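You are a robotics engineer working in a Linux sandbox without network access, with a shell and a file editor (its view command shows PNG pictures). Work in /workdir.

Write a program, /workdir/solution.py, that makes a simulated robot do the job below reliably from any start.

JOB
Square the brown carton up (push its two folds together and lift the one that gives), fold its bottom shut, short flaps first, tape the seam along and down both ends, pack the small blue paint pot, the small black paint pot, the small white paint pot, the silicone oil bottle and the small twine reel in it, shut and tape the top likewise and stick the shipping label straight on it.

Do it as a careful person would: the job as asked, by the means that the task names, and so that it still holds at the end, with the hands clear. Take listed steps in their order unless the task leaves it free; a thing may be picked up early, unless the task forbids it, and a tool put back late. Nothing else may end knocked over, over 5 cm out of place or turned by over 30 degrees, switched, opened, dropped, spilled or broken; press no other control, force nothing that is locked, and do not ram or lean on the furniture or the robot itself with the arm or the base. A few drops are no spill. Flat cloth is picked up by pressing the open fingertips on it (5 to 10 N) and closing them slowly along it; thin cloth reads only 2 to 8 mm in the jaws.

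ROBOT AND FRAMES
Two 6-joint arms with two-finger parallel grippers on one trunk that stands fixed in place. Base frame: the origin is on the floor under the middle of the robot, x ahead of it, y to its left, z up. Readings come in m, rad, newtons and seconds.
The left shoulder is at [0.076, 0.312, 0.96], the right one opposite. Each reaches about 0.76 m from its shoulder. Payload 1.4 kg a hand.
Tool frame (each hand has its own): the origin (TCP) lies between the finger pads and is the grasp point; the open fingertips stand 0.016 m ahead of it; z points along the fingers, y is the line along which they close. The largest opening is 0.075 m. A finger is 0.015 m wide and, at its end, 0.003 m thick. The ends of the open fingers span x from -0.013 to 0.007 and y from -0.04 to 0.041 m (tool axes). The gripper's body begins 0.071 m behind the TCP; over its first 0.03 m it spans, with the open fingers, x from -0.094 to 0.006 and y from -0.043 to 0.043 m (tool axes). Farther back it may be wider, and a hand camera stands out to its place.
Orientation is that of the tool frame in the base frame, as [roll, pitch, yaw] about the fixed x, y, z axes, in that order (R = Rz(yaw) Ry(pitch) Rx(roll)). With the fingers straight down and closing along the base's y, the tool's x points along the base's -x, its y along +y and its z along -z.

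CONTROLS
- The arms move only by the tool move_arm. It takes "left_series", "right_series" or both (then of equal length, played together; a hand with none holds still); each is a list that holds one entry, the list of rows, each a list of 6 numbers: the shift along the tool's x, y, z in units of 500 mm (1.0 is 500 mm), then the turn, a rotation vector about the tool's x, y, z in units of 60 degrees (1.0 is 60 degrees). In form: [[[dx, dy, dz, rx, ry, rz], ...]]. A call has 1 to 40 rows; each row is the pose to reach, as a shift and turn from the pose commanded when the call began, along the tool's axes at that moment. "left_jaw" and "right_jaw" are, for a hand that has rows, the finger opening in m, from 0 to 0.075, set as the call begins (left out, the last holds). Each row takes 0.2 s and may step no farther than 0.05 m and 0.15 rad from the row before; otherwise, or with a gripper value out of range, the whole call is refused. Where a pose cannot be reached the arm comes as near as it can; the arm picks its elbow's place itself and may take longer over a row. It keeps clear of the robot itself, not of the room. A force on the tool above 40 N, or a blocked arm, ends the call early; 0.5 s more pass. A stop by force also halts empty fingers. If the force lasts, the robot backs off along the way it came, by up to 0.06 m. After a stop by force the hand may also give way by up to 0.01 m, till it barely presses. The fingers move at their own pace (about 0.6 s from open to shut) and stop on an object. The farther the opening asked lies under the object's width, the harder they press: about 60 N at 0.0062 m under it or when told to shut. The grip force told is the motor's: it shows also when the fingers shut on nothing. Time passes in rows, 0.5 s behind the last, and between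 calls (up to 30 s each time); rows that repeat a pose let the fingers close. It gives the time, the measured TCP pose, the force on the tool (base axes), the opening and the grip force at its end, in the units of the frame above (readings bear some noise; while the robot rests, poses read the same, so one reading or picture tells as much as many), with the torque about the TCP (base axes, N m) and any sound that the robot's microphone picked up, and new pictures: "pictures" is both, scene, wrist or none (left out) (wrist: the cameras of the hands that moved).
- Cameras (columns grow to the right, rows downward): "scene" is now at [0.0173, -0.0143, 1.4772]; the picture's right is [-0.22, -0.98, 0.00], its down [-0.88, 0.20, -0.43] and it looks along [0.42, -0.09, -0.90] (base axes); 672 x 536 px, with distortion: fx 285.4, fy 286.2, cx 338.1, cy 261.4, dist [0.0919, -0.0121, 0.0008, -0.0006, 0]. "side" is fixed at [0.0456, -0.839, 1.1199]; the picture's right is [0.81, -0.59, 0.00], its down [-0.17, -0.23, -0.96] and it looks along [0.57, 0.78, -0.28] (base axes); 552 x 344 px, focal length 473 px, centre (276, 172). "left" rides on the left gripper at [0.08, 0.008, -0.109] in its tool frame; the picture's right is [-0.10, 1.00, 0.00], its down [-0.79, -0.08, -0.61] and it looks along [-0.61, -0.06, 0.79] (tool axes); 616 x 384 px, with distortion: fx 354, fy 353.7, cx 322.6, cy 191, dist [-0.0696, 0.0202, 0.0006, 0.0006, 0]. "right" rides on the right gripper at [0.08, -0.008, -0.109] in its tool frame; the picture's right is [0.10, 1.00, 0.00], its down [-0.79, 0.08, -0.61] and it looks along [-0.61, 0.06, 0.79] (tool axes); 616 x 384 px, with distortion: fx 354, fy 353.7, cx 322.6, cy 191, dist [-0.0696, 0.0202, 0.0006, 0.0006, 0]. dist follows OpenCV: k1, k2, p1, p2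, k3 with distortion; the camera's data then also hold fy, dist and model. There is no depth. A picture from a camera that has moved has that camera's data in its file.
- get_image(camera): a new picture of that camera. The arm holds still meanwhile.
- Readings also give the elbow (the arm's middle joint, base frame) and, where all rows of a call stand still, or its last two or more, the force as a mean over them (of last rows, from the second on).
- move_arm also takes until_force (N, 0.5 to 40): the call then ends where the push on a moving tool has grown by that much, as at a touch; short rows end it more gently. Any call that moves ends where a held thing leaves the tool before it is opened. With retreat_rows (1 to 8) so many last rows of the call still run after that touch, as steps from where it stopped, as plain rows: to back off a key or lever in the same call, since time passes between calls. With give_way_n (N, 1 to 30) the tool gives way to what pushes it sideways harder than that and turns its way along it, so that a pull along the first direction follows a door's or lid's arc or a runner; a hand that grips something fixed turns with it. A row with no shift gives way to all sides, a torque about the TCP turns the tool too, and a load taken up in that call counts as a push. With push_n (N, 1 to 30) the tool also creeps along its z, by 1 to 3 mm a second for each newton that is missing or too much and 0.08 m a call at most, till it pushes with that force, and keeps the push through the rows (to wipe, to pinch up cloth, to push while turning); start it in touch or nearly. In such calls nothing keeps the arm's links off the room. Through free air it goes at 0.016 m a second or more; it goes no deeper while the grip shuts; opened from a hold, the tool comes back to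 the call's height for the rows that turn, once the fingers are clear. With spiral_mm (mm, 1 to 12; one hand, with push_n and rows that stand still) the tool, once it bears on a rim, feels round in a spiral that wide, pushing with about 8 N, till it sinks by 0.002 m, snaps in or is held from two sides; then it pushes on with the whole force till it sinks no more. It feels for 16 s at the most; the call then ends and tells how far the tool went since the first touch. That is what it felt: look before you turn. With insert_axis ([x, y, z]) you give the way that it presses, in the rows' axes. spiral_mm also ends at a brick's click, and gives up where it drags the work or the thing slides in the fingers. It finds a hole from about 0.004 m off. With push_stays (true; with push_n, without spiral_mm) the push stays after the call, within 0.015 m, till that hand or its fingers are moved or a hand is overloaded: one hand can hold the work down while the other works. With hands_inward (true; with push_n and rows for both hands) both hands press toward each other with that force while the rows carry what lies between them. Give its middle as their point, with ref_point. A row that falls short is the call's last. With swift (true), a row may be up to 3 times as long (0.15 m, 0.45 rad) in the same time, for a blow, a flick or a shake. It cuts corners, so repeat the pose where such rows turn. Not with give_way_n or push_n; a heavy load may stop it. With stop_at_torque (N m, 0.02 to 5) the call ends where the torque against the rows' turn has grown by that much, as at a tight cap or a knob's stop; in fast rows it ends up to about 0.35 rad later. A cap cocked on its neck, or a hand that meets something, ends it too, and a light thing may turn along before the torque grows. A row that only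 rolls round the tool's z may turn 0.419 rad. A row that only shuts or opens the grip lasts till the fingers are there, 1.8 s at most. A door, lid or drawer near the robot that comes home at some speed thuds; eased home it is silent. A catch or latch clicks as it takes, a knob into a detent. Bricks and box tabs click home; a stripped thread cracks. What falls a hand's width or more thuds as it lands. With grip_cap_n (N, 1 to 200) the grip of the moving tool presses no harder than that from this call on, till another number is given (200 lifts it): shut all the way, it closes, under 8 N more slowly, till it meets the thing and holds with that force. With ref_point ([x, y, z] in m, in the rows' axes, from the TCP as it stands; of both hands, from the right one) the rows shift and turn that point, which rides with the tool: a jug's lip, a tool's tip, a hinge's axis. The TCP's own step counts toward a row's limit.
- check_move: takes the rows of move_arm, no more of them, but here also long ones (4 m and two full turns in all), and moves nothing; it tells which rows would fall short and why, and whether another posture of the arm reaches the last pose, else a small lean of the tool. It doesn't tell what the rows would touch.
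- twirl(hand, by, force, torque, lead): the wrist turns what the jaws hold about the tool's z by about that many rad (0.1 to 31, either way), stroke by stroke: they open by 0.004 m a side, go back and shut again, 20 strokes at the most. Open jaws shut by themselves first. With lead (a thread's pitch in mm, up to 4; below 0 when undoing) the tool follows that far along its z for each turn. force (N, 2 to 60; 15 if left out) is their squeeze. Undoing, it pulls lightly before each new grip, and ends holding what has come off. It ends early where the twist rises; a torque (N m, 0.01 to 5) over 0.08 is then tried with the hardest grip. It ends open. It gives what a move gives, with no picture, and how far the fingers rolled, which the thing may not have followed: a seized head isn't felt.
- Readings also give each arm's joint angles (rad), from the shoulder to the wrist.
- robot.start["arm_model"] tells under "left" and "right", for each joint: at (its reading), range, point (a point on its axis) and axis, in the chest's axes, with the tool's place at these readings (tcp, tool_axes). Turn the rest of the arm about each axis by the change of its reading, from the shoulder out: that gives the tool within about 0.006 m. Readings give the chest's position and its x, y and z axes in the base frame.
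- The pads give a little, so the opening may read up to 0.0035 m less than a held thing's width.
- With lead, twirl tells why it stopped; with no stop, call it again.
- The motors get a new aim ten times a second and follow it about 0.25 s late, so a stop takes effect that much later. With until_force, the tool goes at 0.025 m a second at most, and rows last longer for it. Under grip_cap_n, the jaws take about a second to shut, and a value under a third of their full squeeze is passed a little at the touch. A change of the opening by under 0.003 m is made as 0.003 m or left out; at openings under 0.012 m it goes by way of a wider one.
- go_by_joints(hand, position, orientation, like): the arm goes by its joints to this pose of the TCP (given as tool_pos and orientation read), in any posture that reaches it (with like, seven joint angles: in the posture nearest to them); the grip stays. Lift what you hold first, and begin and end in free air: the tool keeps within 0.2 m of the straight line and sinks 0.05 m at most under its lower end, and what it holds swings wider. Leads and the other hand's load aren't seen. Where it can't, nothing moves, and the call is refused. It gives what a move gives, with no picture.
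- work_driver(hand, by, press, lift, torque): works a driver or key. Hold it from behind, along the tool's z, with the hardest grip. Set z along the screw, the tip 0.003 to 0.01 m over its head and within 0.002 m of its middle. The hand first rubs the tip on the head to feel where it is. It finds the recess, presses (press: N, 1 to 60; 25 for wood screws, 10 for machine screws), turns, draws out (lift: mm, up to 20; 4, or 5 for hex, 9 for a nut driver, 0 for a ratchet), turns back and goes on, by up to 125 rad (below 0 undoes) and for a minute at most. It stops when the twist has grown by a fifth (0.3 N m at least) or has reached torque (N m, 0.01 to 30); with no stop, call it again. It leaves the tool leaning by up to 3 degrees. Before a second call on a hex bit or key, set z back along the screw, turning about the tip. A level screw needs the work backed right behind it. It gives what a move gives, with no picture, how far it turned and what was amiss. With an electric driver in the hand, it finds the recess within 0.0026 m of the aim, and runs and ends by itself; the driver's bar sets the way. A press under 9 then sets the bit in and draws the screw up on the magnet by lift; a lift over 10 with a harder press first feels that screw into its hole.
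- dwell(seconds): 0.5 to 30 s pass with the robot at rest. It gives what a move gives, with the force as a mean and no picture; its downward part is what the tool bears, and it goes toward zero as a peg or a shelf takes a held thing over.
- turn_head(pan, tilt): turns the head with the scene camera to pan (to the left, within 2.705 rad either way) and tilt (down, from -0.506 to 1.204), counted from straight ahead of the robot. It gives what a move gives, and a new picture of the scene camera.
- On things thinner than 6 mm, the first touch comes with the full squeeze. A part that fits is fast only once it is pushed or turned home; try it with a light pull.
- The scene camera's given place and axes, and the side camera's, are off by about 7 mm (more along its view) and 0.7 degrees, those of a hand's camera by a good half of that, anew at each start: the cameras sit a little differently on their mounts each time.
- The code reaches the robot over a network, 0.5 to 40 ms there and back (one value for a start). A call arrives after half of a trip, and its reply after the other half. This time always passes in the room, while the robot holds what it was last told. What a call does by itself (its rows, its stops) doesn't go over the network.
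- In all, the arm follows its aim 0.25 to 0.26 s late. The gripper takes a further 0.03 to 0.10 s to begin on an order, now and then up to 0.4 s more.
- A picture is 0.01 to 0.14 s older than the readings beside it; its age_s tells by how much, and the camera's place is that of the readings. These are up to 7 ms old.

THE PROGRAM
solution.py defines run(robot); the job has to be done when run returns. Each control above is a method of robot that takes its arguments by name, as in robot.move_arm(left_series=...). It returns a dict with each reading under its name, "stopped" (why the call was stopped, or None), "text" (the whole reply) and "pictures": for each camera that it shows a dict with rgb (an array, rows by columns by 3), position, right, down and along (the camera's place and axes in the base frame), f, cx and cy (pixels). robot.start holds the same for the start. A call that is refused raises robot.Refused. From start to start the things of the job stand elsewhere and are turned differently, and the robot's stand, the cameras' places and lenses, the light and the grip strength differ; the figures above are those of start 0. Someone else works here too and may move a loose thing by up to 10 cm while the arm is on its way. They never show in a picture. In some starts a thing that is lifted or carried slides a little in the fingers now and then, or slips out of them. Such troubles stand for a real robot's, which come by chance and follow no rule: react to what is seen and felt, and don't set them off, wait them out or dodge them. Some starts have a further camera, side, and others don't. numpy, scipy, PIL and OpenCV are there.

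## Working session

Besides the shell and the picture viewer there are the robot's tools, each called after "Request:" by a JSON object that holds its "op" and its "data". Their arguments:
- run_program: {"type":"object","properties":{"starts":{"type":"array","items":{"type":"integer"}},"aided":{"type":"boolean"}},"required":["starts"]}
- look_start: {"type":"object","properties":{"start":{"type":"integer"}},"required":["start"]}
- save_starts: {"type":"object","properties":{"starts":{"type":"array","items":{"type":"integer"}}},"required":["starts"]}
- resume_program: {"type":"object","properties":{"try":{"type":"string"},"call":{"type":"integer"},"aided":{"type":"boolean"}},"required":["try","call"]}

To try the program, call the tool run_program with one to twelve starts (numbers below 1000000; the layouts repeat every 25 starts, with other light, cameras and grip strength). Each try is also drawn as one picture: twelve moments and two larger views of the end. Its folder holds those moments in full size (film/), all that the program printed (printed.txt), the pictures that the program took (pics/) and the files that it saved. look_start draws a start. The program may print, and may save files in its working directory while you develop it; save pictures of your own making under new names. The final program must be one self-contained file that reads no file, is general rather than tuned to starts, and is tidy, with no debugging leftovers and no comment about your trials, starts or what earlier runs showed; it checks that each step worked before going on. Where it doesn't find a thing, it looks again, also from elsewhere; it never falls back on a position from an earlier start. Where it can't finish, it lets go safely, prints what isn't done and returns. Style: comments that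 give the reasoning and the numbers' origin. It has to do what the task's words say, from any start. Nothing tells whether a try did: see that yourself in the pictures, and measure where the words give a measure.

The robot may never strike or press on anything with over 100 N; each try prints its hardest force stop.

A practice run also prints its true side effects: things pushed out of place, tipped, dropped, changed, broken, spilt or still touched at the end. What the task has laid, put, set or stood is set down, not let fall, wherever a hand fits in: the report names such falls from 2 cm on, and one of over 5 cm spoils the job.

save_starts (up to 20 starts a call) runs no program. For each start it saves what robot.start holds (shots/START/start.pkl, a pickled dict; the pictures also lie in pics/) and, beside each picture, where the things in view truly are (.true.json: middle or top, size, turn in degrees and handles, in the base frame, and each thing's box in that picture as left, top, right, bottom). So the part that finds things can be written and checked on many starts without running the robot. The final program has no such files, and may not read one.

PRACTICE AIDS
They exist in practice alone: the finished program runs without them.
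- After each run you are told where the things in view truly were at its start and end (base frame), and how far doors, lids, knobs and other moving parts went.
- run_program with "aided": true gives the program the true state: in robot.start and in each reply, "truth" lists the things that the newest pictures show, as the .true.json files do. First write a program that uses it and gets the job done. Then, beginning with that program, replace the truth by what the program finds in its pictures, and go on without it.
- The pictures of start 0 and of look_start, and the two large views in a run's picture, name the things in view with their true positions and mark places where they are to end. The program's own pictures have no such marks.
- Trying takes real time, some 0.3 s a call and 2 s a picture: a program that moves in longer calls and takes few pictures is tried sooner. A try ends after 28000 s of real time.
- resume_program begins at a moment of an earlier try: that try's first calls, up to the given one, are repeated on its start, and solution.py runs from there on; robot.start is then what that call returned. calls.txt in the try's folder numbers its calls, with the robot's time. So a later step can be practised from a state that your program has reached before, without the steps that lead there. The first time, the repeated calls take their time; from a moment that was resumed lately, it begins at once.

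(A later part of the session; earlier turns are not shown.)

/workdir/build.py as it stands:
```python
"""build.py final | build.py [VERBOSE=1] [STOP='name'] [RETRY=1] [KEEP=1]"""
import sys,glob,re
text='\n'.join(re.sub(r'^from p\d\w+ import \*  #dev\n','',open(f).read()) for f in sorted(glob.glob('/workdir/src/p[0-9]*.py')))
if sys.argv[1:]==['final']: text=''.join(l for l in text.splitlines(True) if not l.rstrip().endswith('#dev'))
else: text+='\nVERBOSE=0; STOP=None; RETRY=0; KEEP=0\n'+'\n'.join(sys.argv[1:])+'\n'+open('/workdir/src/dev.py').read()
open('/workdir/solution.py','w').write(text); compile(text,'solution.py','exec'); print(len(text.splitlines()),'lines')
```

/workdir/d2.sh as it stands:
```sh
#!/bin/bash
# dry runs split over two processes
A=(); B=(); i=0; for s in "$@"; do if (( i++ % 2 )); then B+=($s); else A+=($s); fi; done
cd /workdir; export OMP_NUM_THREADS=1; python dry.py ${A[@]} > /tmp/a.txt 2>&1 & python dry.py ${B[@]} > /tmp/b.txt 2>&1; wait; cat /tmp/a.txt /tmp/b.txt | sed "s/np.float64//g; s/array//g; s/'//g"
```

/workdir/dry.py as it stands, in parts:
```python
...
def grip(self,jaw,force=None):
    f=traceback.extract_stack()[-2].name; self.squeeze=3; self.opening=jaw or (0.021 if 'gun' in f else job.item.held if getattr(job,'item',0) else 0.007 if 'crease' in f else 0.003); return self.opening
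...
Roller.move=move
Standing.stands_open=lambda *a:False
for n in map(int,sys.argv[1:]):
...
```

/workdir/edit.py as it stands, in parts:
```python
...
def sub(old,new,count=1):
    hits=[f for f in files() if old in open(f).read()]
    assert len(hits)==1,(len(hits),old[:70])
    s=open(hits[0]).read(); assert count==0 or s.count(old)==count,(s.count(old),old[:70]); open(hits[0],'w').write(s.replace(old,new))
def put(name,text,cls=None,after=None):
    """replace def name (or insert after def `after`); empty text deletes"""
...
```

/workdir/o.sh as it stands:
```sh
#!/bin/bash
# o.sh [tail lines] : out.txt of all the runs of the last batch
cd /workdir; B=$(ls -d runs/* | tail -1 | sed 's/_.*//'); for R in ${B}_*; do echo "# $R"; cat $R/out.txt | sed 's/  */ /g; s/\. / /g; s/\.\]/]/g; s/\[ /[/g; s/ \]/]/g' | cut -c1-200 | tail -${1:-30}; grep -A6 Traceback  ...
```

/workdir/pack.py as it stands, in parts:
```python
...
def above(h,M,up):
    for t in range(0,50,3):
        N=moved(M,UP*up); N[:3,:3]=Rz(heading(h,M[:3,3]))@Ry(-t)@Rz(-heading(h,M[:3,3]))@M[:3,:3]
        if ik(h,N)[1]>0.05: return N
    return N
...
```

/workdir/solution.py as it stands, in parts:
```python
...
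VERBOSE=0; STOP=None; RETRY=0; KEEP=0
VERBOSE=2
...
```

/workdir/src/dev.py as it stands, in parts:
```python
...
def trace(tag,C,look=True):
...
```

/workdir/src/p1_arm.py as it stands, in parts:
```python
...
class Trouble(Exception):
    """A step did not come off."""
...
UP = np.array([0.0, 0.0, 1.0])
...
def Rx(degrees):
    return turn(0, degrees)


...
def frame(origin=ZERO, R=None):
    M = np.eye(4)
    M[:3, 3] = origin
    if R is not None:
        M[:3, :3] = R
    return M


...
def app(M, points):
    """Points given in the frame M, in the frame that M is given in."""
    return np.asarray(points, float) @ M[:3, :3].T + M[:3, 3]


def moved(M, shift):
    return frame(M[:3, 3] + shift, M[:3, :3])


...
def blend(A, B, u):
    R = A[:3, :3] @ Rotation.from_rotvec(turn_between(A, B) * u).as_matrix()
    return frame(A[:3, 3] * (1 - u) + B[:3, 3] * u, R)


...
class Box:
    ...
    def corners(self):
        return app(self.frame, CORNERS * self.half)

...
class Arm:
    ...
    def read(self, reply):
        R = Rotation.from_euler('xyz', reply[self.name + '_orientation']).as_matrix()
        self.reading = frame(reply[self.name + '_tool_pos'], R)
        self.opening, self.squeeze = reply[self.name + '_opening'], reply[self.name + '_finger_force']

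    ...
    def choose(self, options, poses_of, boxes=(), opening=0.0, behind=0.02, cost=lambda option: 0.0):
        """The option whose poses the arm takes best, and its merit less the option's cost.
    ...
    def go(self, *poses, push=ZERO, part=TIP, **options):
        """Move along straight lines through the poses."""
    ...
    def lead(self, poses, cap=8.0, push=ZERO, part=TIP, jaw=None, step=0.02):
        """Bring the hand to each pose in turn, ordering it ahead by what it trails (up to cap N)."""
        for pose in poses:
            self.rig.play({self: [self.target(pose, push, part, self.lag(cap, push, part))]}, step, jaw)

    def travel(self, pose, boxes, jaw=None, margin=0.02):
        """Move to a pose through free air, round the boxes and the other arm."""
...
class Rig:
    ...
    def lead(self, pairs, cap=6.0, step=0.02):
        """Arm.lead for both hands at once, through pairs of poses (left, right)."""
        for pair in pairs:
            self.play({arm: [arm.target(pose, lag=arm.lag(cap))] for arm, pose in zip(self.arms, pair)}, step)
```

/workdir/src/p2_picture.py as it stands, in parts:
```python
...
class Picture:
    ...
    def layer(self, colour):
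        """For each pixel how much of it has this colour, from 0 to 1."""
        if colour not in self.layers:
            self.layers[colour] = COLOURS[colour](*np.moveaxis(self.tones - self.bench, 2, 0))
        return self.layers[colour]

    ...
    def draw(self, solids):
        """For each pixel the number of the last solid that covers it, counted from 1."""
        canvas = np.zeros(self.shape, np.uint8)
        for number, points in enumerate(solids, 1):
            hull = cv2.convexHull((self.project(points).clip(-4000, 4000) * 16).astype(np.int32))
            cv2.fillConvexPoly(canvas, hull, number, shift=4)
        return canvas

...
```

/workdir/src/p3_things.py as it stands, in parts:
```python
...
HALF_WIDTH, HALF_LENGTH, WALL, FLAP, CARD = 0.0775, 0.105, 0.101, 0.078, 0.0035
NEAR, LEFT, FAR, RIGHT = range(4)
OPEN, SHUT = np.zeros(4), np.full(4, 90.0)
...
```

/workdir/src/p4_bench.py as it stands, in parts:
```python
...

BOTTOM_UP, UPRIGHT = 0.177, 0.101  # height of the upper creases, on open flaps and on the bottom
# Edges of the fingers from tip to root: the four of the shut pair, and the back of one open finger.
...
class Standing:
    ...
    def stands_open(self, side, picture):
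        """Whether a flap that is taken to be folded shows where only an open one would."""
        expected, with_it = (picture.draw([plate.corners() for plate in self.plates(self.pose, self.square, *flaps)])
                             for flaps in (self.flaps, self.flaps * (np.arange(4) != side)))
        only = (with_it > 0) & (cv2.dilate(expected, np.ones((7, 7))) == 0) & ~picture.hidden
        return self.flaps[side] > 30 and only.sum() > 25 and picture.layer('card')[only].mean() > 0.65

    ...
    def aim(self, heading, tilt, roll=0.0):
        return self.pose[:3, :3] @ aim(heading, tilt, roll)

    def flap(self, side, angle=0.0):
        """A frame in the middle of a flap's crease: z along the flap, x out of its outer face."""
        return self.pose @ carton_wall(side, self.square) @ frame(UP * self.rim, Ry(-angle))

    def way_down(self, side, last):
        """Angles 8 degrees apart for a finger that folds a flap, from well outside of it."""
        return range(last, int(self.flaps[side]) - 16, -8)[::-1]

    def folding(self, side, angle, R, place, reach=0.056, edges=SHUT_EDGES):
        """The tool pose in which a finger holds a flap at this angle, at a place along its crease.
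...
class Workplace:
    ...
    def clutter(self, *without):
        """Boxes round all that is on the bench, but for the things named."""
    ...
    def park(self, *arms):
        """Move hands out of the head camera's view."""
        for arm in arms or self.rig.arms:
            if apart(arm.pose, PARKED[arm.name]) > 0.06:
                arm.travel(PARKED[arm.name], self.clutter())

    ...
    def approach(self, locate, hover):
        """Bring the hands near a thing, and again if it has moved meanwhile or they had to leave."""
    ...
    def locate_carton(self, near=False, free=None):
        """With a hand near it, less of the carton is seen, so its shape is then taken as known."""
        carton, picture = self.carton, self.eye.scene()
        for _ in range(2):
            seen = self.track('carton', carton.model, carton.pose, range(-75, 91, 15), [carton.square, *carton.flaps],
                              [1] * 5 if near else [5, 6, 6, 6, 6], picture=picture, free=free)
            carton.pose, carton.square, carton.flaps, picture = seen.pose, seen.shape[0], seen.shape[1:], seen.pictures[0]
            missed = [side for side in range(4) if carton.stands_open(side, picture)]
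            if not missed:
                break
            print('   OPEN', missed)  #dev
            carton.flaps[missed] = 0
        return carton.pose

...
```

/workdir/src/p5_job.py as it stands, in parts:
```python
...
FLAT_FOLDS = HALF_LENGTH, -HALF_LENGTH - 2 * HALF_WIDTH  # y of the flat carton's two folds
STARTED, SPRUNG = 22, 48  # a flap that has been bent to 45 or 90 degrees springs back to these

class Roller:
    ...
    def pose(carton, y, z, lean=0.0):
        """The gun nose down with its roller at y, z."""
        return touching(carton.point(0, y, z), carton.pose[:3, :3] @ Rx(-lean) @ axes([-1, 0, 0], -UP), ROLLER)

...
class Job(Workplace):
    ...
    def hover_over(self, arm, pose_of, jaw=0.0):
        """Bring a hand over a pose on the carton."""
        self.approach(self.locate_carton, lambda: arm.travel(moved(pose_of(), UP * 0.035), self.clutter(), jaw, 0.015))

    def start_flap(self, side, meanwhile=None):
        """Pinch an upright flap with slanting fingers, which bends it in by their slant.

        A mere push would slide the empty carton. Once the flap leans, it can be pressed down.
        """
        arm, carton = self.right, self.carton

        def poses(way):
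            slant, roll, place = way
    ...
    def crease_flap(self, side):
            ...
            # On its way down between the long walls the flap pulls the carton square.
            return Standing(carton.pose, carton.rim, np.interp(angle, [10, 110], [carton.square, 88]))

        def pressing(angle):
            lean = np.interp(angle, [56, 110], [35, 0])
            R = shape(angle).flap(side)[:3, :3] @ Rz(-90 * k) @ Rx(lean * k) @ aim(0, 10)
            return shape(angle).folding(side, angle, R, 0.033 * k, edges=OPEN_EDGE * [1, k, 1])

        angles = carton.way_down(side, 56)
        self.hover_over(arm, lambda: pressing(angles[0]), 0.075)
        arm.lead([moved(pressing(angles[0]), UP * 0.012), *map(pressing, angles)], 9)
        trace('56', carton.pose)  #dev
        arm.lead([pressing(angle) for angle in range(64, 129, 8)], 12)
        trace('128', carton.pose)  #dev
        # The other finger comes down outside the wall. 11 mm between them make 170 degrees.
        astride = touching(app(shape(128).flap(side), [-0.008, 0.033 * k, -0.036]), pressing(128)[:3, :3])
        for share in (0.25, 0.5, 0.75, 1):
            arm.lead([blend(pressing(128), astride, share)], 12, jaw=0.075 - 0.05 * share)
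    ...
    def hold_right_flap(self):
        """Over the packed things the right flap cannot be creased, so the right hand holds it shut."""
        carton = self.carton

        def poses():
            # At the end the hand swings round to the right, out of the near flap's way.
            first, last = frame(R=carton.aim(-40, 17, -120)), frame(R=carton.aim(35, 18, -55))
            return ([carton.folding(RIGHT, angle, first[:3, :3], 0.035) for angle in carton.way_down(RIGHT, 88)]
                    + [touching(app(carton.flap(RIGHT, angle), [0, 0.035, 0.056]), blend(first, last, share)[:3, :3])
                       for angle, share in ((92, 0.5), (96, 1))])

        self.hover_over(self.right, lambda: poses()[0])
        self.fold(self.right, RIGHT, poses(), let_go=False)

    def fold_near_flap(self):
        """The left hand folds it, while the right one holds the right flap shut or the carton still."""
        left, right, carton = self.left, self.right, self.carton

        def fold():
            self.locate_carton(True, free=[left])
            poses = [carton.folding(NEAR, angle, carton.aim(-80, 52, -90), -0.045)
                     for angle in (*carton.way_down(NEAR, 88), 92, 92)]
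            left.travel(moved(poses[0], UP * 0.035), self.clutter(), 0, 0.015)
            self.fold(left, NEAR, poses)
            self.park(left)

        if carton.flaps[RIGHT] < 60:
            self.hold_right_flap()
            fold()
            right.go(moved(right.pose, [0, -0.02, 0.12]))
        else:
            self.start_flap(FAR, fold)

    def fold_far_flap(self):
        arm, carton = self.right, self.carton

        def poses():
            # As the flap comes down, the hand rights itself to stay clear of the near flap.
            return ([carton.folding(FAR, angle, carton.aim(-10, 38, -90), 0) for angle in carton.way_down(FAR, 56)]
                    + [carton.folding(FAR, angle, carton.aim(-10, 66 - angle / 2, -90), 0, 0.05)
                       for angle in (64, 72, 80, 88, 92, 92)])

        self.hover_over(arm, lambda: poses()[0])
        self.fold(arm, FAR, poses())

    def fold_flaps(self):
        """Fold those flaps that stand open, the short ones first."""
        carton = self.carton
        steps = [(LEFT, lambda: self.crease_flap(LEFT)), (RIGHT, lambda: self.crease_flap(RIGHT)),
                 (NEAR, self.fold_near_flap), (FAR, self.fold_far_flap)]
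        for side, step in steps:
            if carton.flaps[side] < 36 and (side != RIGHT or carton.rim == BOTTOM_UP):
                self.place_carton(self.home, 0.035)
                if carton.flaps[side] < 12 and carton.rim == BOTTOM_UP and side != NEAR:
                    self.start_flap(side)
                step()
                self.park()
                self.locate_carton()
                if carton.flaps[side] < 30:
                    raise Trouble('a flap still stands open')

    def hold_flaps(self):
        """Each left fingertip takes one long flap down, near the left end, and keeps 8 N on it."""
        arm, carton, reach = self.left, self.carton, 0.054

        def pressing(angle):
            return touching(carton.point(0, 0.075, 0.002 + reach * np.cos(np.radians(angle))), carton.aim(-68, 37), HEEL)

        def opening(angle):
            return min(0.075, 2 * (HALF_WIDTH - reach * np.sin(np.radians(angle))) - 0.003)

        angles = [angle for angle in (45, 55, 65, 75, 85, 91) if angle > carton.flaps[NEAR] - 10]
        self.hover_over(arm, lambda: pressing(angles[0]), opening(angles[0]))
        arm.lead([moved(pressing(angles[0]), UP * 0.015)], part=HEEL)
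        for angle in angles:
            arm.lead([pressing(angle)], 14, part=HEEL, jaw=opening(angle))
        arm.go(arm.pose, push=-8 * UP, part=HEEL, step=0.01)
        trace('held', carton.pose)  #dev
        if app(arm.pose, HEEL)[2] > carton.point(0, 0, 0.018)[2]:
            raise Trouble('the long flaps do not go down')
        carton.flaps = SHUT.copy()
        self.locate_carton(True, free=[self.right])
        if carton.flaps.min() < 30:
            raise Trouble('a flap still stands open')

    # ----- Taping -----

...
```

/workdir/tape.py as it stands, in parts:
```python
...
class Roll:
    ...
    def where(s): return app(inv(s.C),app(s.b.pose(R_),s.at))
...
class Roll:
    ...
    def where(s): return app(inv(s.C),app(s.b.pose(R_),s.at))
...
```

```bash
cd /workdir && ./o.sh 170 | grep -v "see carton.* e $\|see carton.* e [a-z]\|astride\| 56 r\| 128 r"
```

```text
# runs/082_start0
resumed /workdir/runs/081_start0/ck0241.pkl
== 241 t337 (0s) fold the bottom flaps
 ck 241
 way 2 (30, 90, -0.06) [0.756 0.016]
 245 see carton [0.438 -0.227] 0 [89 -1 95 -12 95] 0.99 0.93 0.7 e [-3 12] bb=-7 fb=-1 lb=94 rb=95 lw=88
 252 bent 7.9 r [37 -54 205] o4 F[2 0 6] bb=38 fb=-1 lb=93 rb=95 c[0.339 -0.227 0.868] t89
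 253 see carton [0.421 -0.224] -3 [90 -1 95 45 95] 0.88 0.85 0.9 e [2 10] bb=38 fb=-1 lb=93 rb=95
 266 half l [-40 37 231] o0 F[-5 3 13] r [62 -60 204] o5 F[3 -1 2] bb=40 fb=45 lb=93 rb=95 lw=89 c[0.347 -0.228 0.869] t90
 272 down l [-31 38 190] o0 F[-2 1 15] r [63 -62 204] o5 F[2 0 4] bb=40 fb=90 lb=93 rb=95 lw=88 c[0.348 -0.228 0.869] t90
 278 left r [45 -58 296] o70 F[-0 1 -1] bb=21 fb=51 lb=93 rb=96 lw=88 c[0.339 -0.224 0.869] t90
 280 see carton [0.414 -0.228] -6 [89 51 95 19 95] 1.00 0.95 0.9 e [-3 11] bb=21 fb=51 rb=96
 ck 280
 281 see carton [0.414 -0.228] -7 [89 52 95 19 95] 1.00 0.95 0.9 e [-3 11] bb=21 fb=51 rb=96
 282 see carton [0.414 -0.228] -7 [89 54 95 19 95] 1.00 0.95 0.9 e [-3 11] bb=21 fb=51 rb=96
 285 see carton [0.414 -0.228] -6 [89 54 95 19 95] 1.00 0.94 0.8 e [-3 10] bb=21 fb=51 lb=93 rb=96 lw=88
 289 wrung l [13 113 149] o0 F[-1 7 -2] r [11 -115 153] o0 F[-2 -5 0] bb=21 fb=51 lb=93 rb=95 lw=88 c[0.383 -0.235 0.869] t90
 296 see carton [0.459 -0.223] 3 [89 51 95 19 95] 1.00 0.86 0.8 e [-4 13] bb=21 fb=51 lb=93 rb=95 lw=88
 306 half r [39 7 207] o0 F[1 1 6] bb=50 fb=50 lb=93 rb=95 bt=-2 lw=88 c[0.364 -0.236 0.869] t90
 312 down r [29 7 181] o0 F[-2 1 14] bb=36 fb=50 lb=93 rb=95 lw=88 c[0.325 -0.233 0.865] t88
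 315 UNSURE carton [0.46 -0.225] 1 [86 52 95 48 95] 0.10 0.54 9.2 e [63 11] bb=24 fb=50 rb=95 ft=1
 315 SURE carton [0.396 -0.225] -2 [90 52 95 48 95] 0.69 0.80 1.0 e [-1 11] bb=24 fb=50 rb=95 ft=1
 316 SURE carton [0.396 -0.225] -2 [90 52 95 48 95] 0.69 0.81 0.9 e [-1 11] bb=24 fb=50 rb=95 ft=1
 318 SURE carton [0.398 -0.234] 0 [90 55 95 48 95] 0.66 0.80 0.9 e [1 2] bb=24 fb=50 rb=95 ft=1
 320 SURE carton [0.399 -0.221] -1 [90 53 95 49 95] 0.69 0.79 0.9 e [2 15] bb=24 fb=50 rb=95 ft=1
== 320 t440 (83s) tape the first half of the bottom seam
 ck 320
 322 SURE carton [0.396 -0.225] -2 [90 51 95 49 95] 0.68 0.80 1.0 e [-1 11] bb=24 fb=50 rb=95 ft=1
 322 SURE carton [0.396 -0.225] -2 [90 51 95 49 95] 0.68 0.80 0.9 e [-1 11] bb=24 fb=50 rb=95 ft=1
 323 SURE carton [0.396 -0.225] -2 [90 51 95 49 95] 0.68 0.81 1.0 e [-1 11] bb=24 fb=50 rb=95 ft=1
 325 SURE carton [0.396 -0.231] -2 [89 50 95 49 95] 0.66 0.81 0.8 e [-1 5] bb=24 fb=50 rb=95 ft=1
 327 SURE carton [0.412 -0.221] -9 [96 53 95 49 95] 0.66 0.80 1.2 e [15 15] bb=24 fb=50 rb=95 ft=1
 329 SURE carton [0.395 -0.224] -3 [90 51 95 49 95] 0.66 0.80 1.0 e [-2 12] bb=24 fb=50 rb=95 ft=1
 329 SURE carton [0.395 -0.224] -3 [90 51 95 49 95] 0.66 0.80 1.0 e [-2 12] bb=24 fb=50 rb=95 ft=1
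 330 SURE carton [0.396 -0.224] -3 [90 51 95 49 95] 0.66 0.81 0.9 e [-1 12] bb=24 fb=50 rb=95 ft=1
 332 SURE carton [0.396 -0.231] -2 [90 51 95 49 95] 0.65 0.81 0.8 e [-1 5] bb=24 fb=50 rb=95 ft=1
 334 SURE carton [0.41 -0.221] -10 [96 53 95 49 95] 0.66 0.80 1.3 e [13 15] bb=24 fb=50 rb=95 ft=1
 338 SURE carton [0.396 -0.225] -2 [90 51 95 49 95] 0.63 0.80 0.9 e [-3 11] bb=24 fb=50 lb=93 rb=95 ft=1 lw=88
 338 SURE carton [0.396 -0.225] -2 [90 51 95 49 95] 0.63 0.80 0.9 e [-3 11] bb=24 fb=50 lb=93 rb=95 ft=1 lw=88
 341 SURE carton [0.396 -0.225] -2 [90 51 95 49 95] 0.67 0.81 0.9 e [-1 11] bb=24 fb=50 rb=95 ft=1
 343 SURE carton [0.396 -0.231] -2 [90 51 95 49 95] 0.65 0.81 0.8 e [-1 5] bb=24 fb=50 rb=95 ft=1
 345 SURE carton [0.399 -0.22] -2 [90 51 95 49 95] 0.69 0.79 1.0 e [2 16] bb=24 fb=50 rb=95 ft=1
 351 wrung l [19 115 153] o0 F[0 5 0] r [10 -114 154] o0 F[-2 -5 0] fb=50 lb=93 rb=95 lw=88 c[0.38 -0.235 0.869] t90
 356 SURE carton [0.455 -0.221] 5 [88 50 95 50 95] 0.71 0.80 0.8 e fb=50 rb=95
 356 SURE carton [0.455 -0.221] 5 [88 50 95 50 95] 0.71 0.80 0.8 e fb=50 rb=95
 357 SURE carton [0.455 -0.221] 5 [88 49 95 50 95] 0.71 0.80 0.8 e fb=50 rb=95
 359 SURE carton [0.455 -0.227] 4 [88 50 95 50 95] 0.71 0.82 0.7 e fb=50 rb=95
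 361 SURE carton [0.458 -0.216] 4 [89 49 95 50 95] 0.72 0.79 0.8 e fb=50 rb=95
 363 SURE carton [0.455 -0.221] 4 [88 48 95 50 95] 0.72 0.80 0.8 e fb=50 rb=95
 363 SURE carton [0.455 -0.221] 4 [88 48 95 50 95] 0.71 0.80 0.8 e fb=50 rb=95
 364 SURE carton [0.455 -0.221] 4 [88 49 95 50 95] 0.71 0.80 0.8 e fb=50 rb=95
 366 SURE carton [0.455 -0.227] 5 [88 49 95 50 95] 0.71 0.81 0.7 e fb=50 rb=95
 368 SURE carton [0.458 -0.217] 4 [89 49 95 50 95] 0.71 0.79 0.8 e fb=50 rb=95
 371 see carton [0.455 -0.221] 5 [88 48 95 50 95] 0.82 0.83 0.8 e [-5 13] bb=24 fb=50 lb=93 rb=95 lw=88
 380 held l [7 63 193] o44 F[-2 0 5] bb=24 fb=90 lb=93 rb=95 ft=1 lw=88 c[0.383 -0.23 0.869] t90
 381 see carton [0.46 -0.219] 3 [88 90 90 90 90] 0.87 0.72 0.8 e [-2 12] bb=24 fb=90 lb=93 rb=95 ft=1 lw=88
 382 see tape gun [0.279 -0.749] 0 0.99 0.78 1.6 e 
 384 UNSURE tape gun [0.279 -0.751] 0 0.49 0.66 0.4 e [8 6 0] 1 
 385 see tape gun [0.279 -0.749] 0 0.99 0.75 2.1 e [8 8 0] 1 
 396 held [-4 0 -2] [-0 -0.1 -0.7] 0.62 roller moved [-0 -3 4] ('e', array([8., 13., -2]), array([4., 10., -2]))
(0 -7 -126 -63) (0 -5 -123 -59) (0 -1 -121 -56) (0 2 -121 -45) (0 2 -120 -35) (0 1 -120 -28) (0 1 -120 -17) (0 1 -120 -8) (0 2 -120 -3) (0 8 -105 13) (-1 0 -81 19) (-1 0 -94 19) (-1 -27 -120 -11) 413 
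(-1 -41 -120 -56) (-1 -27 -120 -87) (-1 -23 -120 -111) (-1 -31 -111 -140) (-1 -19 -111 -155) FAILED 418 the roller has lost the carton ['tape_half:1741', 'run:1374', 'move:1350']
```

```bash
cd /workdir && cat > /tmp/e.py <<'EOF'
from edit import *
put('start_flap','''
    def pinch_flap(self, side):
        """Pinch an upright flap with slanting fingers, which bends it in by 45 degrees.

        A mere push would slide the carton. Returns the hand's pose for any angle of the flap.
        """
        arm, carton = self.right, self.carton

        def pinching(way, angle, hand=None):
            slant, roll, place = way
            return frame(app(carton.flap(side, angle), [0, place, FLAP - 0.015]),
                         carton.flap(side, hand or angle)[:3, :3] @ Rx(slant) @ aim(0, 0, roll))

        def poses(way):
            astride = pinching(way, carton.flaps[side] + 14, 45)
            return [moved(astride, UP * 0.07), astride, pinching(way, 45), pinching(way, 75 if side == FAR else 45)]

        # The far flap is taken from the right, clear of the near flap and of the left hand.
        ways = (itertools.product((35, 40, 45, 50), [90], [-0.08]) if side == FAR else
                itertools.product(range(-40, 41, 10), (-90, 90), np.arange(-3, 4) * 0.01))
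        plates = carton.plates(carton.pose, carton.square, *carton.flaps)
        way = arm.choose(ways, poses, [] if side == FAR else plates[:3 * side + 1] + plates[3 * side + 2:], 0.06,
                         cost=lambda way: -way[0] / 1000 if side == FAR else abs(way[0]) / 1000 + abs(way[2]) / 2)[0]
        if VERBOSE: print('   way', side, way, np.round(arm.chosen, 3))  #dev
        self.approach(self.locate_carton, lambda: arm.travel(poses(way)[0], self.clutter(), 0.07, 0.015))
        over, astride, bent, _ = poses(way)
        arm.lead([blend(over, astride, 0.6), astride], 4)
        for share, jaw in ((0.4, 0.04), (0.8, 0.02), (1, 0.004)):
            arm.lead([blend(astride, bent, share)], 4, jaw=jaw)
        trace(f'bent {arm.squeeze}', carton.pose)  #dev
        carton.flaps[side] = 45
        return lambda angle, hand=None: pinching(way, angle, hand)

    def release_flap(self, side, pinching, rest):
        """Let a pinched flap spring back to its rest, and draw the fingers off it without a touch."""
        arm, loose = self.right, pinching(rest, 45)
        arm.go(pinching(45), step=0.012)
        arm.grip(0.03)
        arm.go(loose, jaw=0.03 + (45 - min(rest, 45)) * 0.0017, step=0.01)
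        out = moved(loose, 0.05 * self.carton.flap(side, 40)[:3, 2])
        arm.go(out, moved(out, UP * 0.05), step=0.02)
        trace('left', self.carton.pose)  #dev
        self.carton.flaps[side] = rest

    def start_flap(self, side):
        """Bend a short flap in so far that it can be pressed down from above."""
        if self.carton.flaps[side] < 12:
            self.release_flap(side, self.pinch_flap(side), STARTED)
            # On its way in between the long flaps it has pulled the carton halfway square.
            self.carton.square = (self.carton.square + 90) / 2
''',cls='Job')
put('fold_near_flap','''
    def fold_near_flap(self):
        """The left hand folds it, while the right one holds the right flap shut or the far one still."""
        left, right, carton = self.left, self.right, self.carton
        pinching = self.hold_right_flap() if carton.flaps[RIGHT] < 60 else self.pinch_flap(FAR)
        self.locate_carton(True, free=[left])
        poses = [carton.folding(NEAR, angle, carton.aim(-80, 52, -90), -0.045)
                 for angle in (*carton.way_down(NEAR, 88), 92, 92)]
        left.travel(moved(poses[0], UP * 0.035), self.clutter(), 0, 0.015)
        self.fold(left, NEAR, poses)
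        left.go(poses[-6], moved(poses[-9], UP * 0.06), step=0.02)
        carton.flaps[NEAR] = SPRUNG
        self.park(left)
        if pinching:
            self.fold_far_flap(pinching)
        else:
            right.go(moved(right.pose, [0, -0.02, 0.12]))
''',cls='Job')
put('fold_far_flap','''
    def fold_far_flap(self, pinching=None):
        pinching = pinching or self.pinch_flap(FAR)
        # At 80 degrees the lower finger meets the short flap.
        self.right.lead([pinching(angle) for angle in (56, 68, 80, 80)], 6, step=0.012)
        trace('far', self.carton.pose)  #dev
        self.right.go(pinching(62), step=0.012)
        self.release_flap(FAR, pinching, SPRUNG - 6)
''',cls='Job')
put('fold','''
    def fold(self, arm, side, poses):
        """Push a flap down through poses that lie 8 degrees apart, and hold it there."""
        arm.lead([moved(poses[0], UP * 0.012), *poses[:-5]], 10)
        trace('half', self.carton.pose)  #dev
        arm.lead(poses[-5:], 15)
        trace('down', self.carton.pose)  #dev
        if arm.pose[2, 3] > poses[-1][2, 3] + 0.022:
            raise Trouble('a flap does not go down')
        self.carton.flaps[side] = 90
''',cls='Job')
sub("self.fold(self.right, RIGHT, poses(), let_go=False)","self.fold(self.right, RIGHT, poses())")
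sub('''        self.hover_over(self.right, lambda: poses()[0])
''','''        self.start_flap(RIGHT)
        self.hover_over(self.right, lambda: poses()[0])
''')
sub('''        angles = carton.way_down(side, 56)
''','''        self.start_flap(side)
        angles = carton.way_down(side, 56)
''')
sub('''                if carton.flaps[side] < 12 and carton.rim == BOTTOM_UP and side != NEAR:
                    self.start_flap(side)
''','')
sub("if carton.flaps[side] < 36 and (side","if carton.flaps[side] < (70 if side % 2 else 33) and (side")
sub("STARTED, SPRUNG = 22, 48","STARTED, SPRUNG = 22, 50")
put('stands_open','''
    def raised_flaps(self, picture):
        """The flaps' angles, put right where card shows beyond the outline as a raised flap would."""
        def drawn(flaps):
            return picture.draw([plate.corners() for plate in self.plates(self.pose, self.square, *flaps)])

        flaps = self.flaps.copy()
        beyond = (cv2.dilate(drawn(flaps), np.ones((5, 5))) == 0) & ~picture.hidden
        for side, angle in itertools.product(range(4), (SPRUNG, STARTED, 0)):
            only = beyond & (drawn(np.where(np.arange(4) == side, angle, self.flaps)) > 0)
            if angle < self.flaps[side] - 15 and only.sum() > 25 and picture.layer('card')[only].mean() > 0.75:
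                flaps[side] = angle
        return flaps
''',cls='Standing')
sub('''            missed = [side for side in range(4) if carton.stands_open(side, picture)]
            if not missed:
                break
            print('   OPEN', missed)  #dev
            carton.flaps[missed] = 0
''','''            expected, carton.flaps = carton.flaps, carton.raised_flaps(picture)
            if (carton.flaps == expected).all():
                break
            print('   OPEN', carton.flaps.round())  #dev
''')
sub("STARTED, SPRUNG = 22, 50  # a flap that has been bent to 45 or 90 degrees springs back to these\n","")
sub("BOTTOM_UP, UPRIGHT = 0.177","STARTED, SPRUNG = 22, 50  # a flap that has been bent to 45 or 90 degrees springs back to these\nBOTTOM_UP, UPRIGHT = 0.177")
sub('''        if carton.flaps.min() < 30:
            raise Trouble('a flap still stands open')

    # ----- Taping''','''        if carton.flaps.min() < 70:
            raise Trouble('a flap still stands open')

    # ----- Taping''')
s=open('dry.py').read(); s=s.replace("Standing.stands_open=lambda *a:False","Standing.raised_flaps=lambda s,p:s.flaps"); open('dry.py','w').write(s)
EOF
python /tmp/e.py; python build.py VERBOSE=2 "STOP='turn the carton over'";  ./d2.sh 0 19 | cut -c1-600 | grep -v "heard\|flip\|tilt"
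```

```text
1970 lines
# 0   rest [ 0.28 -0.75] 0 flat [ 0.46 -0.18] 0 ((-75, 42, -90), ([1.039, 0.023])) ((62, 45, 90), ([0.439, 0.046])) home [ 0.46  -0.225]
   way 1 (-10, 90, (0.01)) [0.529 0.018]
   way 3 (20, -90, (-0.02)) [0.322 0.018]
   way 2 (50, 90, -0.08) [0.211 0.151]
    {hover:1786 lean: -29, wring:1792 lean: -25, wring:1801 lean: -19}
# 19   rest [ 0.22 -0.77] 0 flat [ 0.49  -0.285] 0 ((-45, 42, 90), ([0.586, 0.018])) ((44, 38, 90), ([0.153, 0.015])) home [ 0.46  -0.293]
   way 1 (-10, 90, (0.01)) [0.36  0.018]
   way 3 (10, -90, (-0.03)) [0.231 0.015]
   way 2 (40, 90, -0.08) [0.245 0.144]
    {push_folds:1489 room: 1, <lambda>:1555 lean: -16, hold_flaps:1718 lean: -14, hold_flaps:1720 lean: -12, hover:1786 lean: -28, hover:1787 other: -13, wring:1792 lean: -24, wring:1792 other: -14, wring:1801 lean: -18, hover:1787 carton: 7, wring:1792 room: 5, hover:1848 room: 0, turn_over:1851 room: 0, turn_over:1856 room: -17}
```

Request:
{"op": "resume_program", "data": {"try": "081_start0", "call": 241, "aided": true}}

```text
start 0: the program ran to its end; ended at 452 s after 100 calls; force stops 0; side effects: pk carton back bottom is still touched; pk carton front bottom is still touched; pk gun is still touched; pk gun does not stay where it was left; picture: runs/083_start0/film.png
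truly, at the start (base frame, m): brown carton middle [0.503, -0.131, 0.742], turned -96.0 degrees; small blue paint pot middle [0.487, 0.254, 0.776], turned -89.0 degrees; brown carton inside top [0.459, -0.126, 0.821], turned -96.0 degrees; small black paint pot middle [0.499, 0.177, 0.776], turned -81.0 degrees; small white paint pot middle [0.512, 0.1, 0.776], turned -73.0 degrees; silicone oil bottle middle [0.413, 0.209, 0.783], turned -81.0 degrees; small twine reel middle [0.428, 0.12, 0.772], turned 99.0 degrees; shipping label middle [0.621, 0.033, 0.815], turned -87.0 degrees; brown carton left bottom flap middle [0.42, -0.095, 0.748], turned to 0.0 degrees (shut 90.0, open 0.0); brown carton front bottom flap middle [0.414, -0.122, 0.742], turned to 0.0 degrees (shut 90.0, open 0.0); brown carton back bottom flap middle [0.397, -0.276, 0.751], turned to 0.0 degrees (shut 90.0, open 0.0); brown carton left wall middle [0.506, -0.104, 0.748], turned to 2.0 degrees (shut 90.0, open 0.0); brown carton right bottom flap middle [0.398, -0.303, 0.744], turned to -0.0 degrees (shut 90.0, open 0.0); brown carton back wall middle [0.487, -0.285, 0.751], turned to 178.0 degrees (shut 90.0, open 0.0); brown carton right wall middle [0.484, -0.313, 0.744], turned to 2.0 degrees (shut 90.0, open 0.0); brown carton left top flap middle [0.592, -0.113, 0.748], turned to 0.0 degrees (shut 90.0, open 0.0)
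truly, at the end (base frame, m): brown carton middle [0.367, -0.208, 0.869], turned -96.0 degrees; small blue paint pot middle [0.487, 0.254, 0.776], turned -89.0 degrees; brown carton inside top [0.445, -0.216, 0.914], turned -96.0 degrees; small black paint pot middle [0.499, 0.177, 0.776], turned -81.0 degrees; small white paint pot middle [0.512, 0.1, 0.776], turned -73.0 degrees; silicone oil bottle middle [0.413, 0.209, 0.783], turned -81.0 degrees; small twine reel middle [0.428, 0.12, 0.772], turned 99.0 degrees; shipping label middle [0.621, 0.033, 0.815], turned -87.0 degrees; brown carton left bottom flap middle [0.45, -0.152, 0.913], turned to 93.4 degrees (shut 90.0, open 0.0); brown carton left wall middle [0.456, -0.113, 0.869], turned to 87.5 degrees (shut 90.0, open 0.0); brown carton front bottom flap middle [0.406, -0.212, 0.919], turned to 90.4 degrees (shut 90.0, open 0.0); brown carton back bottom flap middle [0.484, -0.226, 0.919], turned to 90.4 degrees (shut 90.0, open 0.0); brown carton right bottom flap middle [0.44, -0.287, 0.912], turned to 94.7 degrees (shut 90.0, open 0.0); red tape gun middle [0.413, -0.365, 0.917], turned -115.0 degrees; brown carton right wall middle [0.435, -0.326, 0.869], turned to 87.5 degrees (shut 90.0, open 0.0); brown carton back wall middle [0.524, -0.23, 0.869], turned to 92.5 degrees (shut 90.0, open 0.0)
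truly, parts that move: brown carton left bottom flap turns from 90 (shut) to 0 (open) degrees: 0 at the start, 0 to 93.5 on the way, 93.4 at the end; brown carton front bottom flap turns from 90 (shut) to 0 (open) degrees: 0 at the start, -1.3 to 90.4 on the way, 90.4 at the end; brown carton back bottom flap turns from 90 (shut) to 0 (open) degrees: 0 at the start, -7.1 to 90.4 on the way, 90.4 at the end; brown carton left wall turns from 90 (shut) to 0 (open) degrees: 2 at the start, 2 to 92 on the way, 87.5 at the end; brown carton right bottom flap turns from 90 (shut) to 0 (open) degrees: -0 at the start, -0 to 95.2 on the way, 94.7 at the end; brown carton back wall turns from 90 (shut) to 0 (open) degrees: 178 at the start, 88 to 178 on the way, 92.5 at the end; brown carton right wall turns from 90 (shut) to 0 (open) degrees: 2 at the start, 2 to 92 on the way, 87.5 at the end; brown carton left top flap turns from 90 (shut) to 0 (open) degrees: 0 at the start, 0 to 0.1 on the way, 0.1 at the end
```

```bash
cd /workdir && ./o.sh 170 | grep -v "see carton.* e $\|see carton.* e [a-z]\|astride\| 56 r\| 128 r"
```

```text
# runs/083_start0
resumed /workdir/runs/082_start0/ck0241.pkl
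== 241 t337 (0s) fold the bottom flaps
 ck 241
 way 2 (50, 90, -0.08) [0.274 0.149]
 245 see carton [0.438 -0.226] 0 [89 -1 95 -12 95] 0.99 0.94 0.7 e [-3 12] bb=-7 fb=-1 lb=94 rb=95 lw=88
 251 bent 2.2 r [43 -67 221] o4 F[4 -0 4] bb=45 fb=-1 lb=94 rb=95 bt=-1 c[0.364 -0.224 0.869] t90
 252 see carton [0.44 -0.22] -2 [89 -1 95 45 95] 0.99 0.91 0.6 e [-3 12] bb=45 fb=-1 lb=94 rb=95 bt=-1
 265 half l [-45 49 201] o0 F[-4 3 8] r [45 -75 217] o4 F[4 0 3] bb=48 fb=59 lb=94 rb=95 ft=1 lw=90 c[0.372 -0.224 0.869] t90
 271 down l [-26 36 189] o0 F[-2 -2 9] r [47 -76 217] o5 F[3 1 5] bb=49 fb=90 lb=94 rb=95 lw=92 c[0.376 -0.229 0.869] t90
 279 far r [31 -74 190] o4 F[-0 -0 12] bb=78 fb=48 lb=93 rb=95 c[0.367 -0.227 0.869] t90
 285 left r [12 -69 286] o33 F[-0 1 0] bb=42 fb=45 lb=93 rb=95 lw=88 c[0.366 -0.222 0.869] t90
== 287 t390 (37s) tape the first half of the bottom seam
 ck 287
 291 see carton [0.442 -0.221] -5 [89 50 95 40 95] 0.98 0.88 0.7 e [-2 12] bb=42 fb=45 lb=93 rb=95 ft=2 lw=88
 300 held l [6 66 194] o44 F[-2 1 5] bb=89 fb=90 lb=93 rb=95 ft=3 lw=88 c[0.362 -0.223 0.869] t90
 301 see carton [0.44 -0.223] -4 [90 90 90 90 90] 0.99 0.80 0.7 e [-1 10] bb=89 fb=90 lb=93 rb=95 ft=3 lw=88
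 302 see tape gun [0.279 -0.749] 0 0.99 0.79 1.8 e 
 304 UNSURE tape gun [0.28 -0.752] 0 0.49 0.45 0.4 e [9 5 0] 1 
 305 see tape gun [0.279 -0.749] 0 0.99 0.76 1.8 e [8 8 0] 1 
 316 held [-4 0 -3] [0 -0.2 -0.5] 0.67 roller moved [-1 -2 4] ('e', array([8., 11., -1]), array([3., 8., 0]))
(0 -5 -124 -62) (0 -3 -123 -62) (0 -1 -123 -60) (0 6 -123 -46) (0 3 -122 -38) (0 2 -119 -29) (0 2 -117 -18) (0 2 -116 -8) (0 2 -115 -2) (0 0 -115 4) (0 0 -115 6) (0 6 -109 20) (0 5 -108 21) (0 -15 -74
(-1 -43 -116 -28) (-1 -26 -113 -21) 337 corner l [9 77 193] o44 F[-1 1 7] r [17 -133 363] o22 F[1 0 -5] bb=90 fb=90 lb=93 rb=95 lw=88 c[0.366 -0.214 0.869] t90
(-1 -23 -114 -53) (-1 -22 -116 -84) (-1 -30 -112 -119) (-1 -25 -108 -146) FAILED 341 the roller has lost the carton ['tape_half:1749', 'run:1379', 'move:1355']
```

```bash
cd /workdir && grep -A2 "^(0" runs/083_start0/out.txt | cut -c1-420; cat tape.py | cut -c1-200
```

```text
(0 -5 -124 -62) (0 -3 -123 -62) (0 -1 -123 -60) (0 6 -123 -46) (0 3 -122 -38) (0 2 -119 -29) (0 2 -117 -18) (0 2 -116 -8) (0 2 -115 -2) (0 0 -115 4) (0 0 -115 6) (0 6 -109 20) (0 5 -108 21) (0 -15 -74 17) (-1 2 -73 20)     heard 335 rip, snap
(-1 -43 -116 -28) (-1 -26 -113 -21)     337 corner l [  9.  77. 193.] o44 F[-1.  1.  7.] r [  17. -133.  363.] o22 F[ 1.  0. -5.] bb=90 fb=90 lb=93 rb=95 lw=88 c[ 0.366 -0.214  0.869] t90
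(-1 -23 -114 -53) (-1 -22 -116 -84) (-1 -30 -112 -119) (-1 -25 -108 -146) FAILED 341 the roller has lost the carton ['tape_half:1749', 'run:1379', 'move:1355']
from fold import *
GG=gun_grip(15,1,0.02)
GUN_BALLS=np.array([[x,y,0,r] for x,y,r in ((-0.04,0,0.025),(0,0,0.025),(0.04,0,0.025),(0.125,0.028,0.058),(0.17,0,0.035),(0.225,-0.025,0.032))])
def gun_load(g): return np.c_[app(inv(g),GUN_BALLS[:,:3]),GUN_BALLS[:,3]]
def gun_pick(b,G,g,boxes):
    h=R_; travel(b,h,moved(G@g,UP*0.08),boxes,jaw=0.06); b.line(h,G@g,v=0.02); settle(b,h,G@g); b.grip(h,0); b.show(h)
def tape_path(C,H):
    u=C[:3,1]; at=lambda y,z:app(C,[0,y,z]); r=0.012
    return u,at,r
def roller(b,C,GG,tag=""):
    P=b.pose(R_)@inv(GG); x=inv(C)[:3,:3]@P[:3,0]
    print('  roller',tag,np.round(app(inv(C),app(P,ROLLER))*1000),'al',round(np.degrees(np.arctan2(-x[1],-x[2]))),'F',b.r['right_ft_force'],b.r.get('sound',''))
def true_grip(b,g):
    b.truth.pop('red tape gun',0); b.look('scene'); t=b.truth.get('red tape gun')
    if not t: print('   gun not seen'); return g
    G=b.pose(R_)@inv(g); a=unit(G[:3,:3]@[0.093,0.019,0]); c=unit(np.subtract(t['centre'],t['handles'][0]))
    G2=T(t['handles'][0],Rot.from_rotvec(np.cross(a,c)).as_matrix()@G[:3,:3])
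    print('   roller true - thought',np.round((app(G2,ROLLER)-app(G,ROLLER))*1000)); return inv(G2)@b.pose(R_)
def lean_on(b,h,M,n,F,at,weight=0,sink=0.004,**kw):
    """one step toward pose M while the point `at` (tool axes) pushes along n with F newtons"""
    P=b.pose(h); n=unit(n); M=moved(M,n*min(n@(app(P,at)-app(M,at)),sink))
    q=ik(h,M)[0]; qm=ik(h,P)[0]; d=ik(h,b.cmd[h])[0]-qm
    W=np.linalg.solve(jac(h,qm).T,KP*d); now=n@(W[:3]-weight*UP)
    last=getattr(b,'push',{}).get(h)
    if last is not None: d-=jac(h,qm).T@np.r_[last,np.cross(P[:3,:3]@at,last)]/KP
    push=n*(F-now)+(0 if last is None else n*(n@last)); push=n*np.clip(n@push,0.6*F,F+3)
    d+=jac(h,q).T@np.r_[push,np.cross(M[:3,:3]@at,push)]/KP; b.push={h:push}
    b.line(h,fk(h,np.clip(q+d,LO+0.005,HI-0.005)),v=0.012,**kw); return now
def crops(b): b.look('side')
RR=0.012
def seam(H,drop=0.058,step=0.01,wide=0.012):
    """roller centre (y,z), push direction (y,z), gun lean"""
    out=[]; a=HL+RR; top=H+0.003+RR
    for z in np.arange(H-drop,H-wide,step): out.append((-a,z,0))
    for t in (15,30,45,60,75): out.append((-HL-RR*np.cos(np.radians(t))+wide*max(t-45,0)/45,H+0.003+RR*np.sin(np.radians(t))-wide*max(45-t,0)/45,t))
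    for y in np.arange(-HL+wide,0.001,step*1.3): out.append((y,top,90))
    out+=[(-y,z,180-t) for y,z,t in out[::-1] if y<-0.003]
    return [(y,z,t,np.interp(t,[0,90],[0,8]) if t<90 else np.interp(t,[90,180],[42,52]) if t>90 else np.interp(y,[-0.09,0,0.09],[8,20,42])) for y,z,t in out]
def tape_run(b,C,g,path,F,off,tag=''):
    at=app(inv(g),ROLLER); u=C[:3,1]
    for y,z,t,al in path:
        n=u*np.cos(np.radians(t))-UP*np.sin(np.radians(t))
        f=lean_on(b,R_,gun_at(app(C,[0,y,z]+off),u,al)@g,n,F,at,GUN_W,sink=0.02)
        p=app(inv(C),app(b.pose(R_),at))-[0,y,z]
        print(f'({t:.0f} {f:.1f}',*np.round(p*1000).astype(int),end=') ')
    print(); return p
FRIC=np.array([0.4,1.1,0.7,0.07,0.06,0.07])
def torque(h,q,F,at): 
    return jac(h,q).T@np.r_[F,np.cross(fk(h,q)[:3,:3]@at,F)]
class Lean:
    def __init__(s,b,h,g): s.b=b; s.h=h; s.g=g; s.bias=np.zeros(3); s.off=np.zeros(3); s.q=ik(h,b.pose(h))[0]; s.fr=np.zeros(6)
    def step(s,G,n,F,follow=0.02):
        b,h,g=s.b,s.h,s.g; at=app(inv(g),ROLLER); goal=app(G,ROLLER)
        s.off=s.off-n*(n@s.off)+n*np.clip(n@s.off,-0.03,follow); s.bias-=n*(n@s.bias)
        q=ik(h,moved(G,s.off)@g)[0]; k=np.clip(np.abs(q-s.q)/0.01,0,1); s.fr+=k*(np.sign(q-s.q)*FRIC-s.fr); s.q=q
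        tau=torque(h,q,n*F+s.bias,at)+torque(h,q,UP*GUN_W,app(inv(g),GUN_COM))+s.fr
        b.line(h,fk(h,np.clip(q+tau/KP,LO+0.005,HI-0.005)),v=0.012)
        e=app(b.pose(h),at)-goal-s.off; s.off+=n*(n@e); s.bias=np.clip(s.bias-80*(e-n*(n@e)),-5,5); return e
def tape_run(ln,C,path,F):
    u=C[:3,1]; b=ln.b
    for y,z,t,al in path:
        n=u*np.cos(np.radians(t))-UP*np.sin(np.radians(t))
        ln.step(gun_at(app(C,[0,y,z]),u,al),n,F); p=app(inv(C),app(b.pose(R_)@inv(ln.g),ROLLER))-[0,y,z]
        print(f'({t:.0f} {-n@(b.force(R_)+UP*GUN_W):.1f}',*np.round(p*1000).astype(int),end=') ')
    print()
class Roll:
    """roller in the seam's plane: (y,z) in the carton's frame"""
    def __init__(s,b,C,g): s.b=b; s.C=C; s.g=g; s.at=app(inv(g),ROLLER); s.bias=np.zeros(3); s.q=ik(R_,b.pose(R_))[0]; s.fr=np.zeros(6); s.p=s.where()
    def where(s): return app(inv(s.C),app(s.b.pose(R_),s.at))
    def step(s,t,ds,F,al):
        b=s.b; c,k=np.cos(np.radians(t)),np.sin(np.radians(t)); n=np.array([0,c,-k]); along=np.array([0,k,c]); R=s.C[:3,:3]
        goal=s.p*[0,1,1]+along*ds; s.bias-=n*(n@s.bias)
        q=ik(R_,gun_at(app(s.C,goal),R[:,1],al)@s.g)[0]; s.fr+=np.clip(np.abs(q-s.q)/0.008,0,1)*(np.sign(q-s.q)*FRIC-s.fr); s.q=q
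        tau=torque(R_,q,R@(n*F+s.bias),s.at)+torque(R_,q,UP*GUN_W,app(inv(s.g),GUN_COM))+s.fr
        b.line(R_,fk(R_,np.clip(q+tau/KP,LO+0.005,HI-0.005)),v=0.008)
        s.p=s.where(); e=s.p-goal; s.bias=np.clip(s.bias-150*(e-n*(n@e)),-6,6)
        print(f'({t:.0f} {-(R@n)@(b.force(R_)+UP*GUN_W):.1f}',*np.round(s.p*1000).astype(int),end=') ')
    def corner(s,t0,F0,F1,al):
        n=np.array([0,np.cos(np.radians(t0)),-np.sin(np.radians(t0))]); base=n@s.p; t=0
        for i in range(22):
            s.step(t0+max(t-10,0),0.004,np.interp(t,[0,90],[F0,F1]),al); d=n@s.p-base; base=min(base,n@s.p)
            if d>RR+0.002: print(); return
            t=np.degrees(np.arccos(1-np.clip(d-0.001,0,RR)/RR))
        raise RuntimeError('corner')
def under(b,C,H,g):
    QR=iks(R_,[gun_at(app(C,[0,y,z]),C[:3,1],al)@g for y,z,al in ((0.08,H+0.015,42),(0.118,H+0.01,50),(0.118,H-0.06,50),(0.135,H-0.06,25))])[0]
    B,rb=body(R_,QR,0.022,gun_load(g)); B=B.reshape(-1,3); rb=np.tile(rb,4); res=[]
    for y,hd,t,r in itertools.product((-0.07,-0.04,-0.01),range(-55,1,11),(60,70,80),(-90,-45,45,90,112)):
        M=tipat(app(C,[-0.055,y,H+0.004]),aim(hd,t,r)); q,m=ik(L,M)
        if m<0.05 or ik(L,pressed(L,M,-UP*10))[1]<0.02: continue
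        A,ra=body(L,q,0); k=(cdist(A[0],B)-ra[:,None]-rb).min(); c=distance(app(M,DENSE[DENSE[:,2]<-0.03]),[stand_box(C,H)]).min()
        res.append((min(k,0.05)+min(c,0.005)*3+min(m,0.2)/20,k,c,y,hd,t,r,M))
    best=max(res,key=lambda x:x[0]); print('  under',np.round(best[1:7],3)); return best[-1]
def strip_start(r,H):
    for i in range(2): r.step(0,0,4,0)
    while r.p[2]<H-0.02: r.step(0,0.01,4,0)
    wall=r.p[1]
    while r.p[2]<H+0.011 and r.p[1]<wall+0.01: r.step(0,0.005,2.5,0)
    r.bias[1:]=0; print()
    r.step(90,wall+0.014-r.p[1],3,1); r.step(90,0.003,6,2); return wall
class Roll:
    """roller in the seam's plane: (y,z) in the carton's frame"""
    def __init__(s,b,C,g): s.b=b; s.C=C; s.g=g; s.at=app(inv(g),ROLLER); s.bias=np.zeros(3); s.q=ik(R_,b.pose(R_))[0]; s.fr=np.zeros(6); s.p=s.where()
    def where(s): return app(inv(s.C),app(s.b.pose(R_),s.at))
    def to(s,y,z,t,F,al):
        b=s.b; n=np.array([0,np.cos(np.radians(t)),-np.sin(np.radians(t))]); R=s.C[:3,:3]
        goal=np.array([0,y,z]); s.bias-=0.4*n*(n@s.bias)
        q=ik(R_,gun_at(app(s.C,goal),R[:,1],al)@s.g)[0]; s.fr+=np.clip(np.abs(q-s.q)/0.008,0,1)*(np.sign(q-s.q)*FRIC*0.8-s.fr); s.q=q
        tau=torque(R_,q,R@(n*F+s.bias),s.at)+torque(R_,q,UP*GUN_W,app(inv(s.g),GUN_COM))+s.fr
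        b.line(R_,fk(R_,np.clip(q+tau/KP,LO+0.005,HI-0.005)),v=0.008)
        s.p=s.where(); e=s.p-goal; s.bias=np.clip(s.bias-80*(e-n*(n@e)),-3,3)
        print(f'({t:.0f} {-(R@n)@(b.force(R_)+UP*GUN_W):.1f}',*np.round(s.p*1000).astype(int),end=') ')
        if np.abs(e).max()>0.04: raise RuntimeError('roller lost')
def strip_start(r,H):
    z=H-0.056; top=H+0.003+RR
    for i in range(3): r.to(min(r.p[1],-0.09),z,0,4,0)
    wall=r.p[1]
    for z in np.arange(z+0.01,H-0.01,0.01): r.to(wall,z,0,4,0); wall=(wall+r.p[1])/2
    print()
    for z in np.arange(H-0.006,top+0.012,0.004):
        r.to(wall,z,0,2.5,0)
        if r.p[2]>top-0.004: break
    for y,t,F in ((0.010,45,2.5),(0.016,60,2.5),(0.021,80,3),(0.026,90,5)): r.to(wall+y,top,t,F,1)
    print(); return wall
def strip_end(r,H,al,F=3):
    top=r.p[2]; y=r.p[1]
    while r.p[2]>top-0.005 and y<0.14: y+=0.004; r.to(y,top,90,5,al)
    y=r.p[1]+0.003; print(); r.to(y,top-0.012,120,3,al); r.to(y,top-0.018,160,2,al); wall=y
    for z in np.arange(top-0.022,H-0.06,-0.008): r.to(max(r.p[1],wall-0.03),z,180,F,al)
    print()
```

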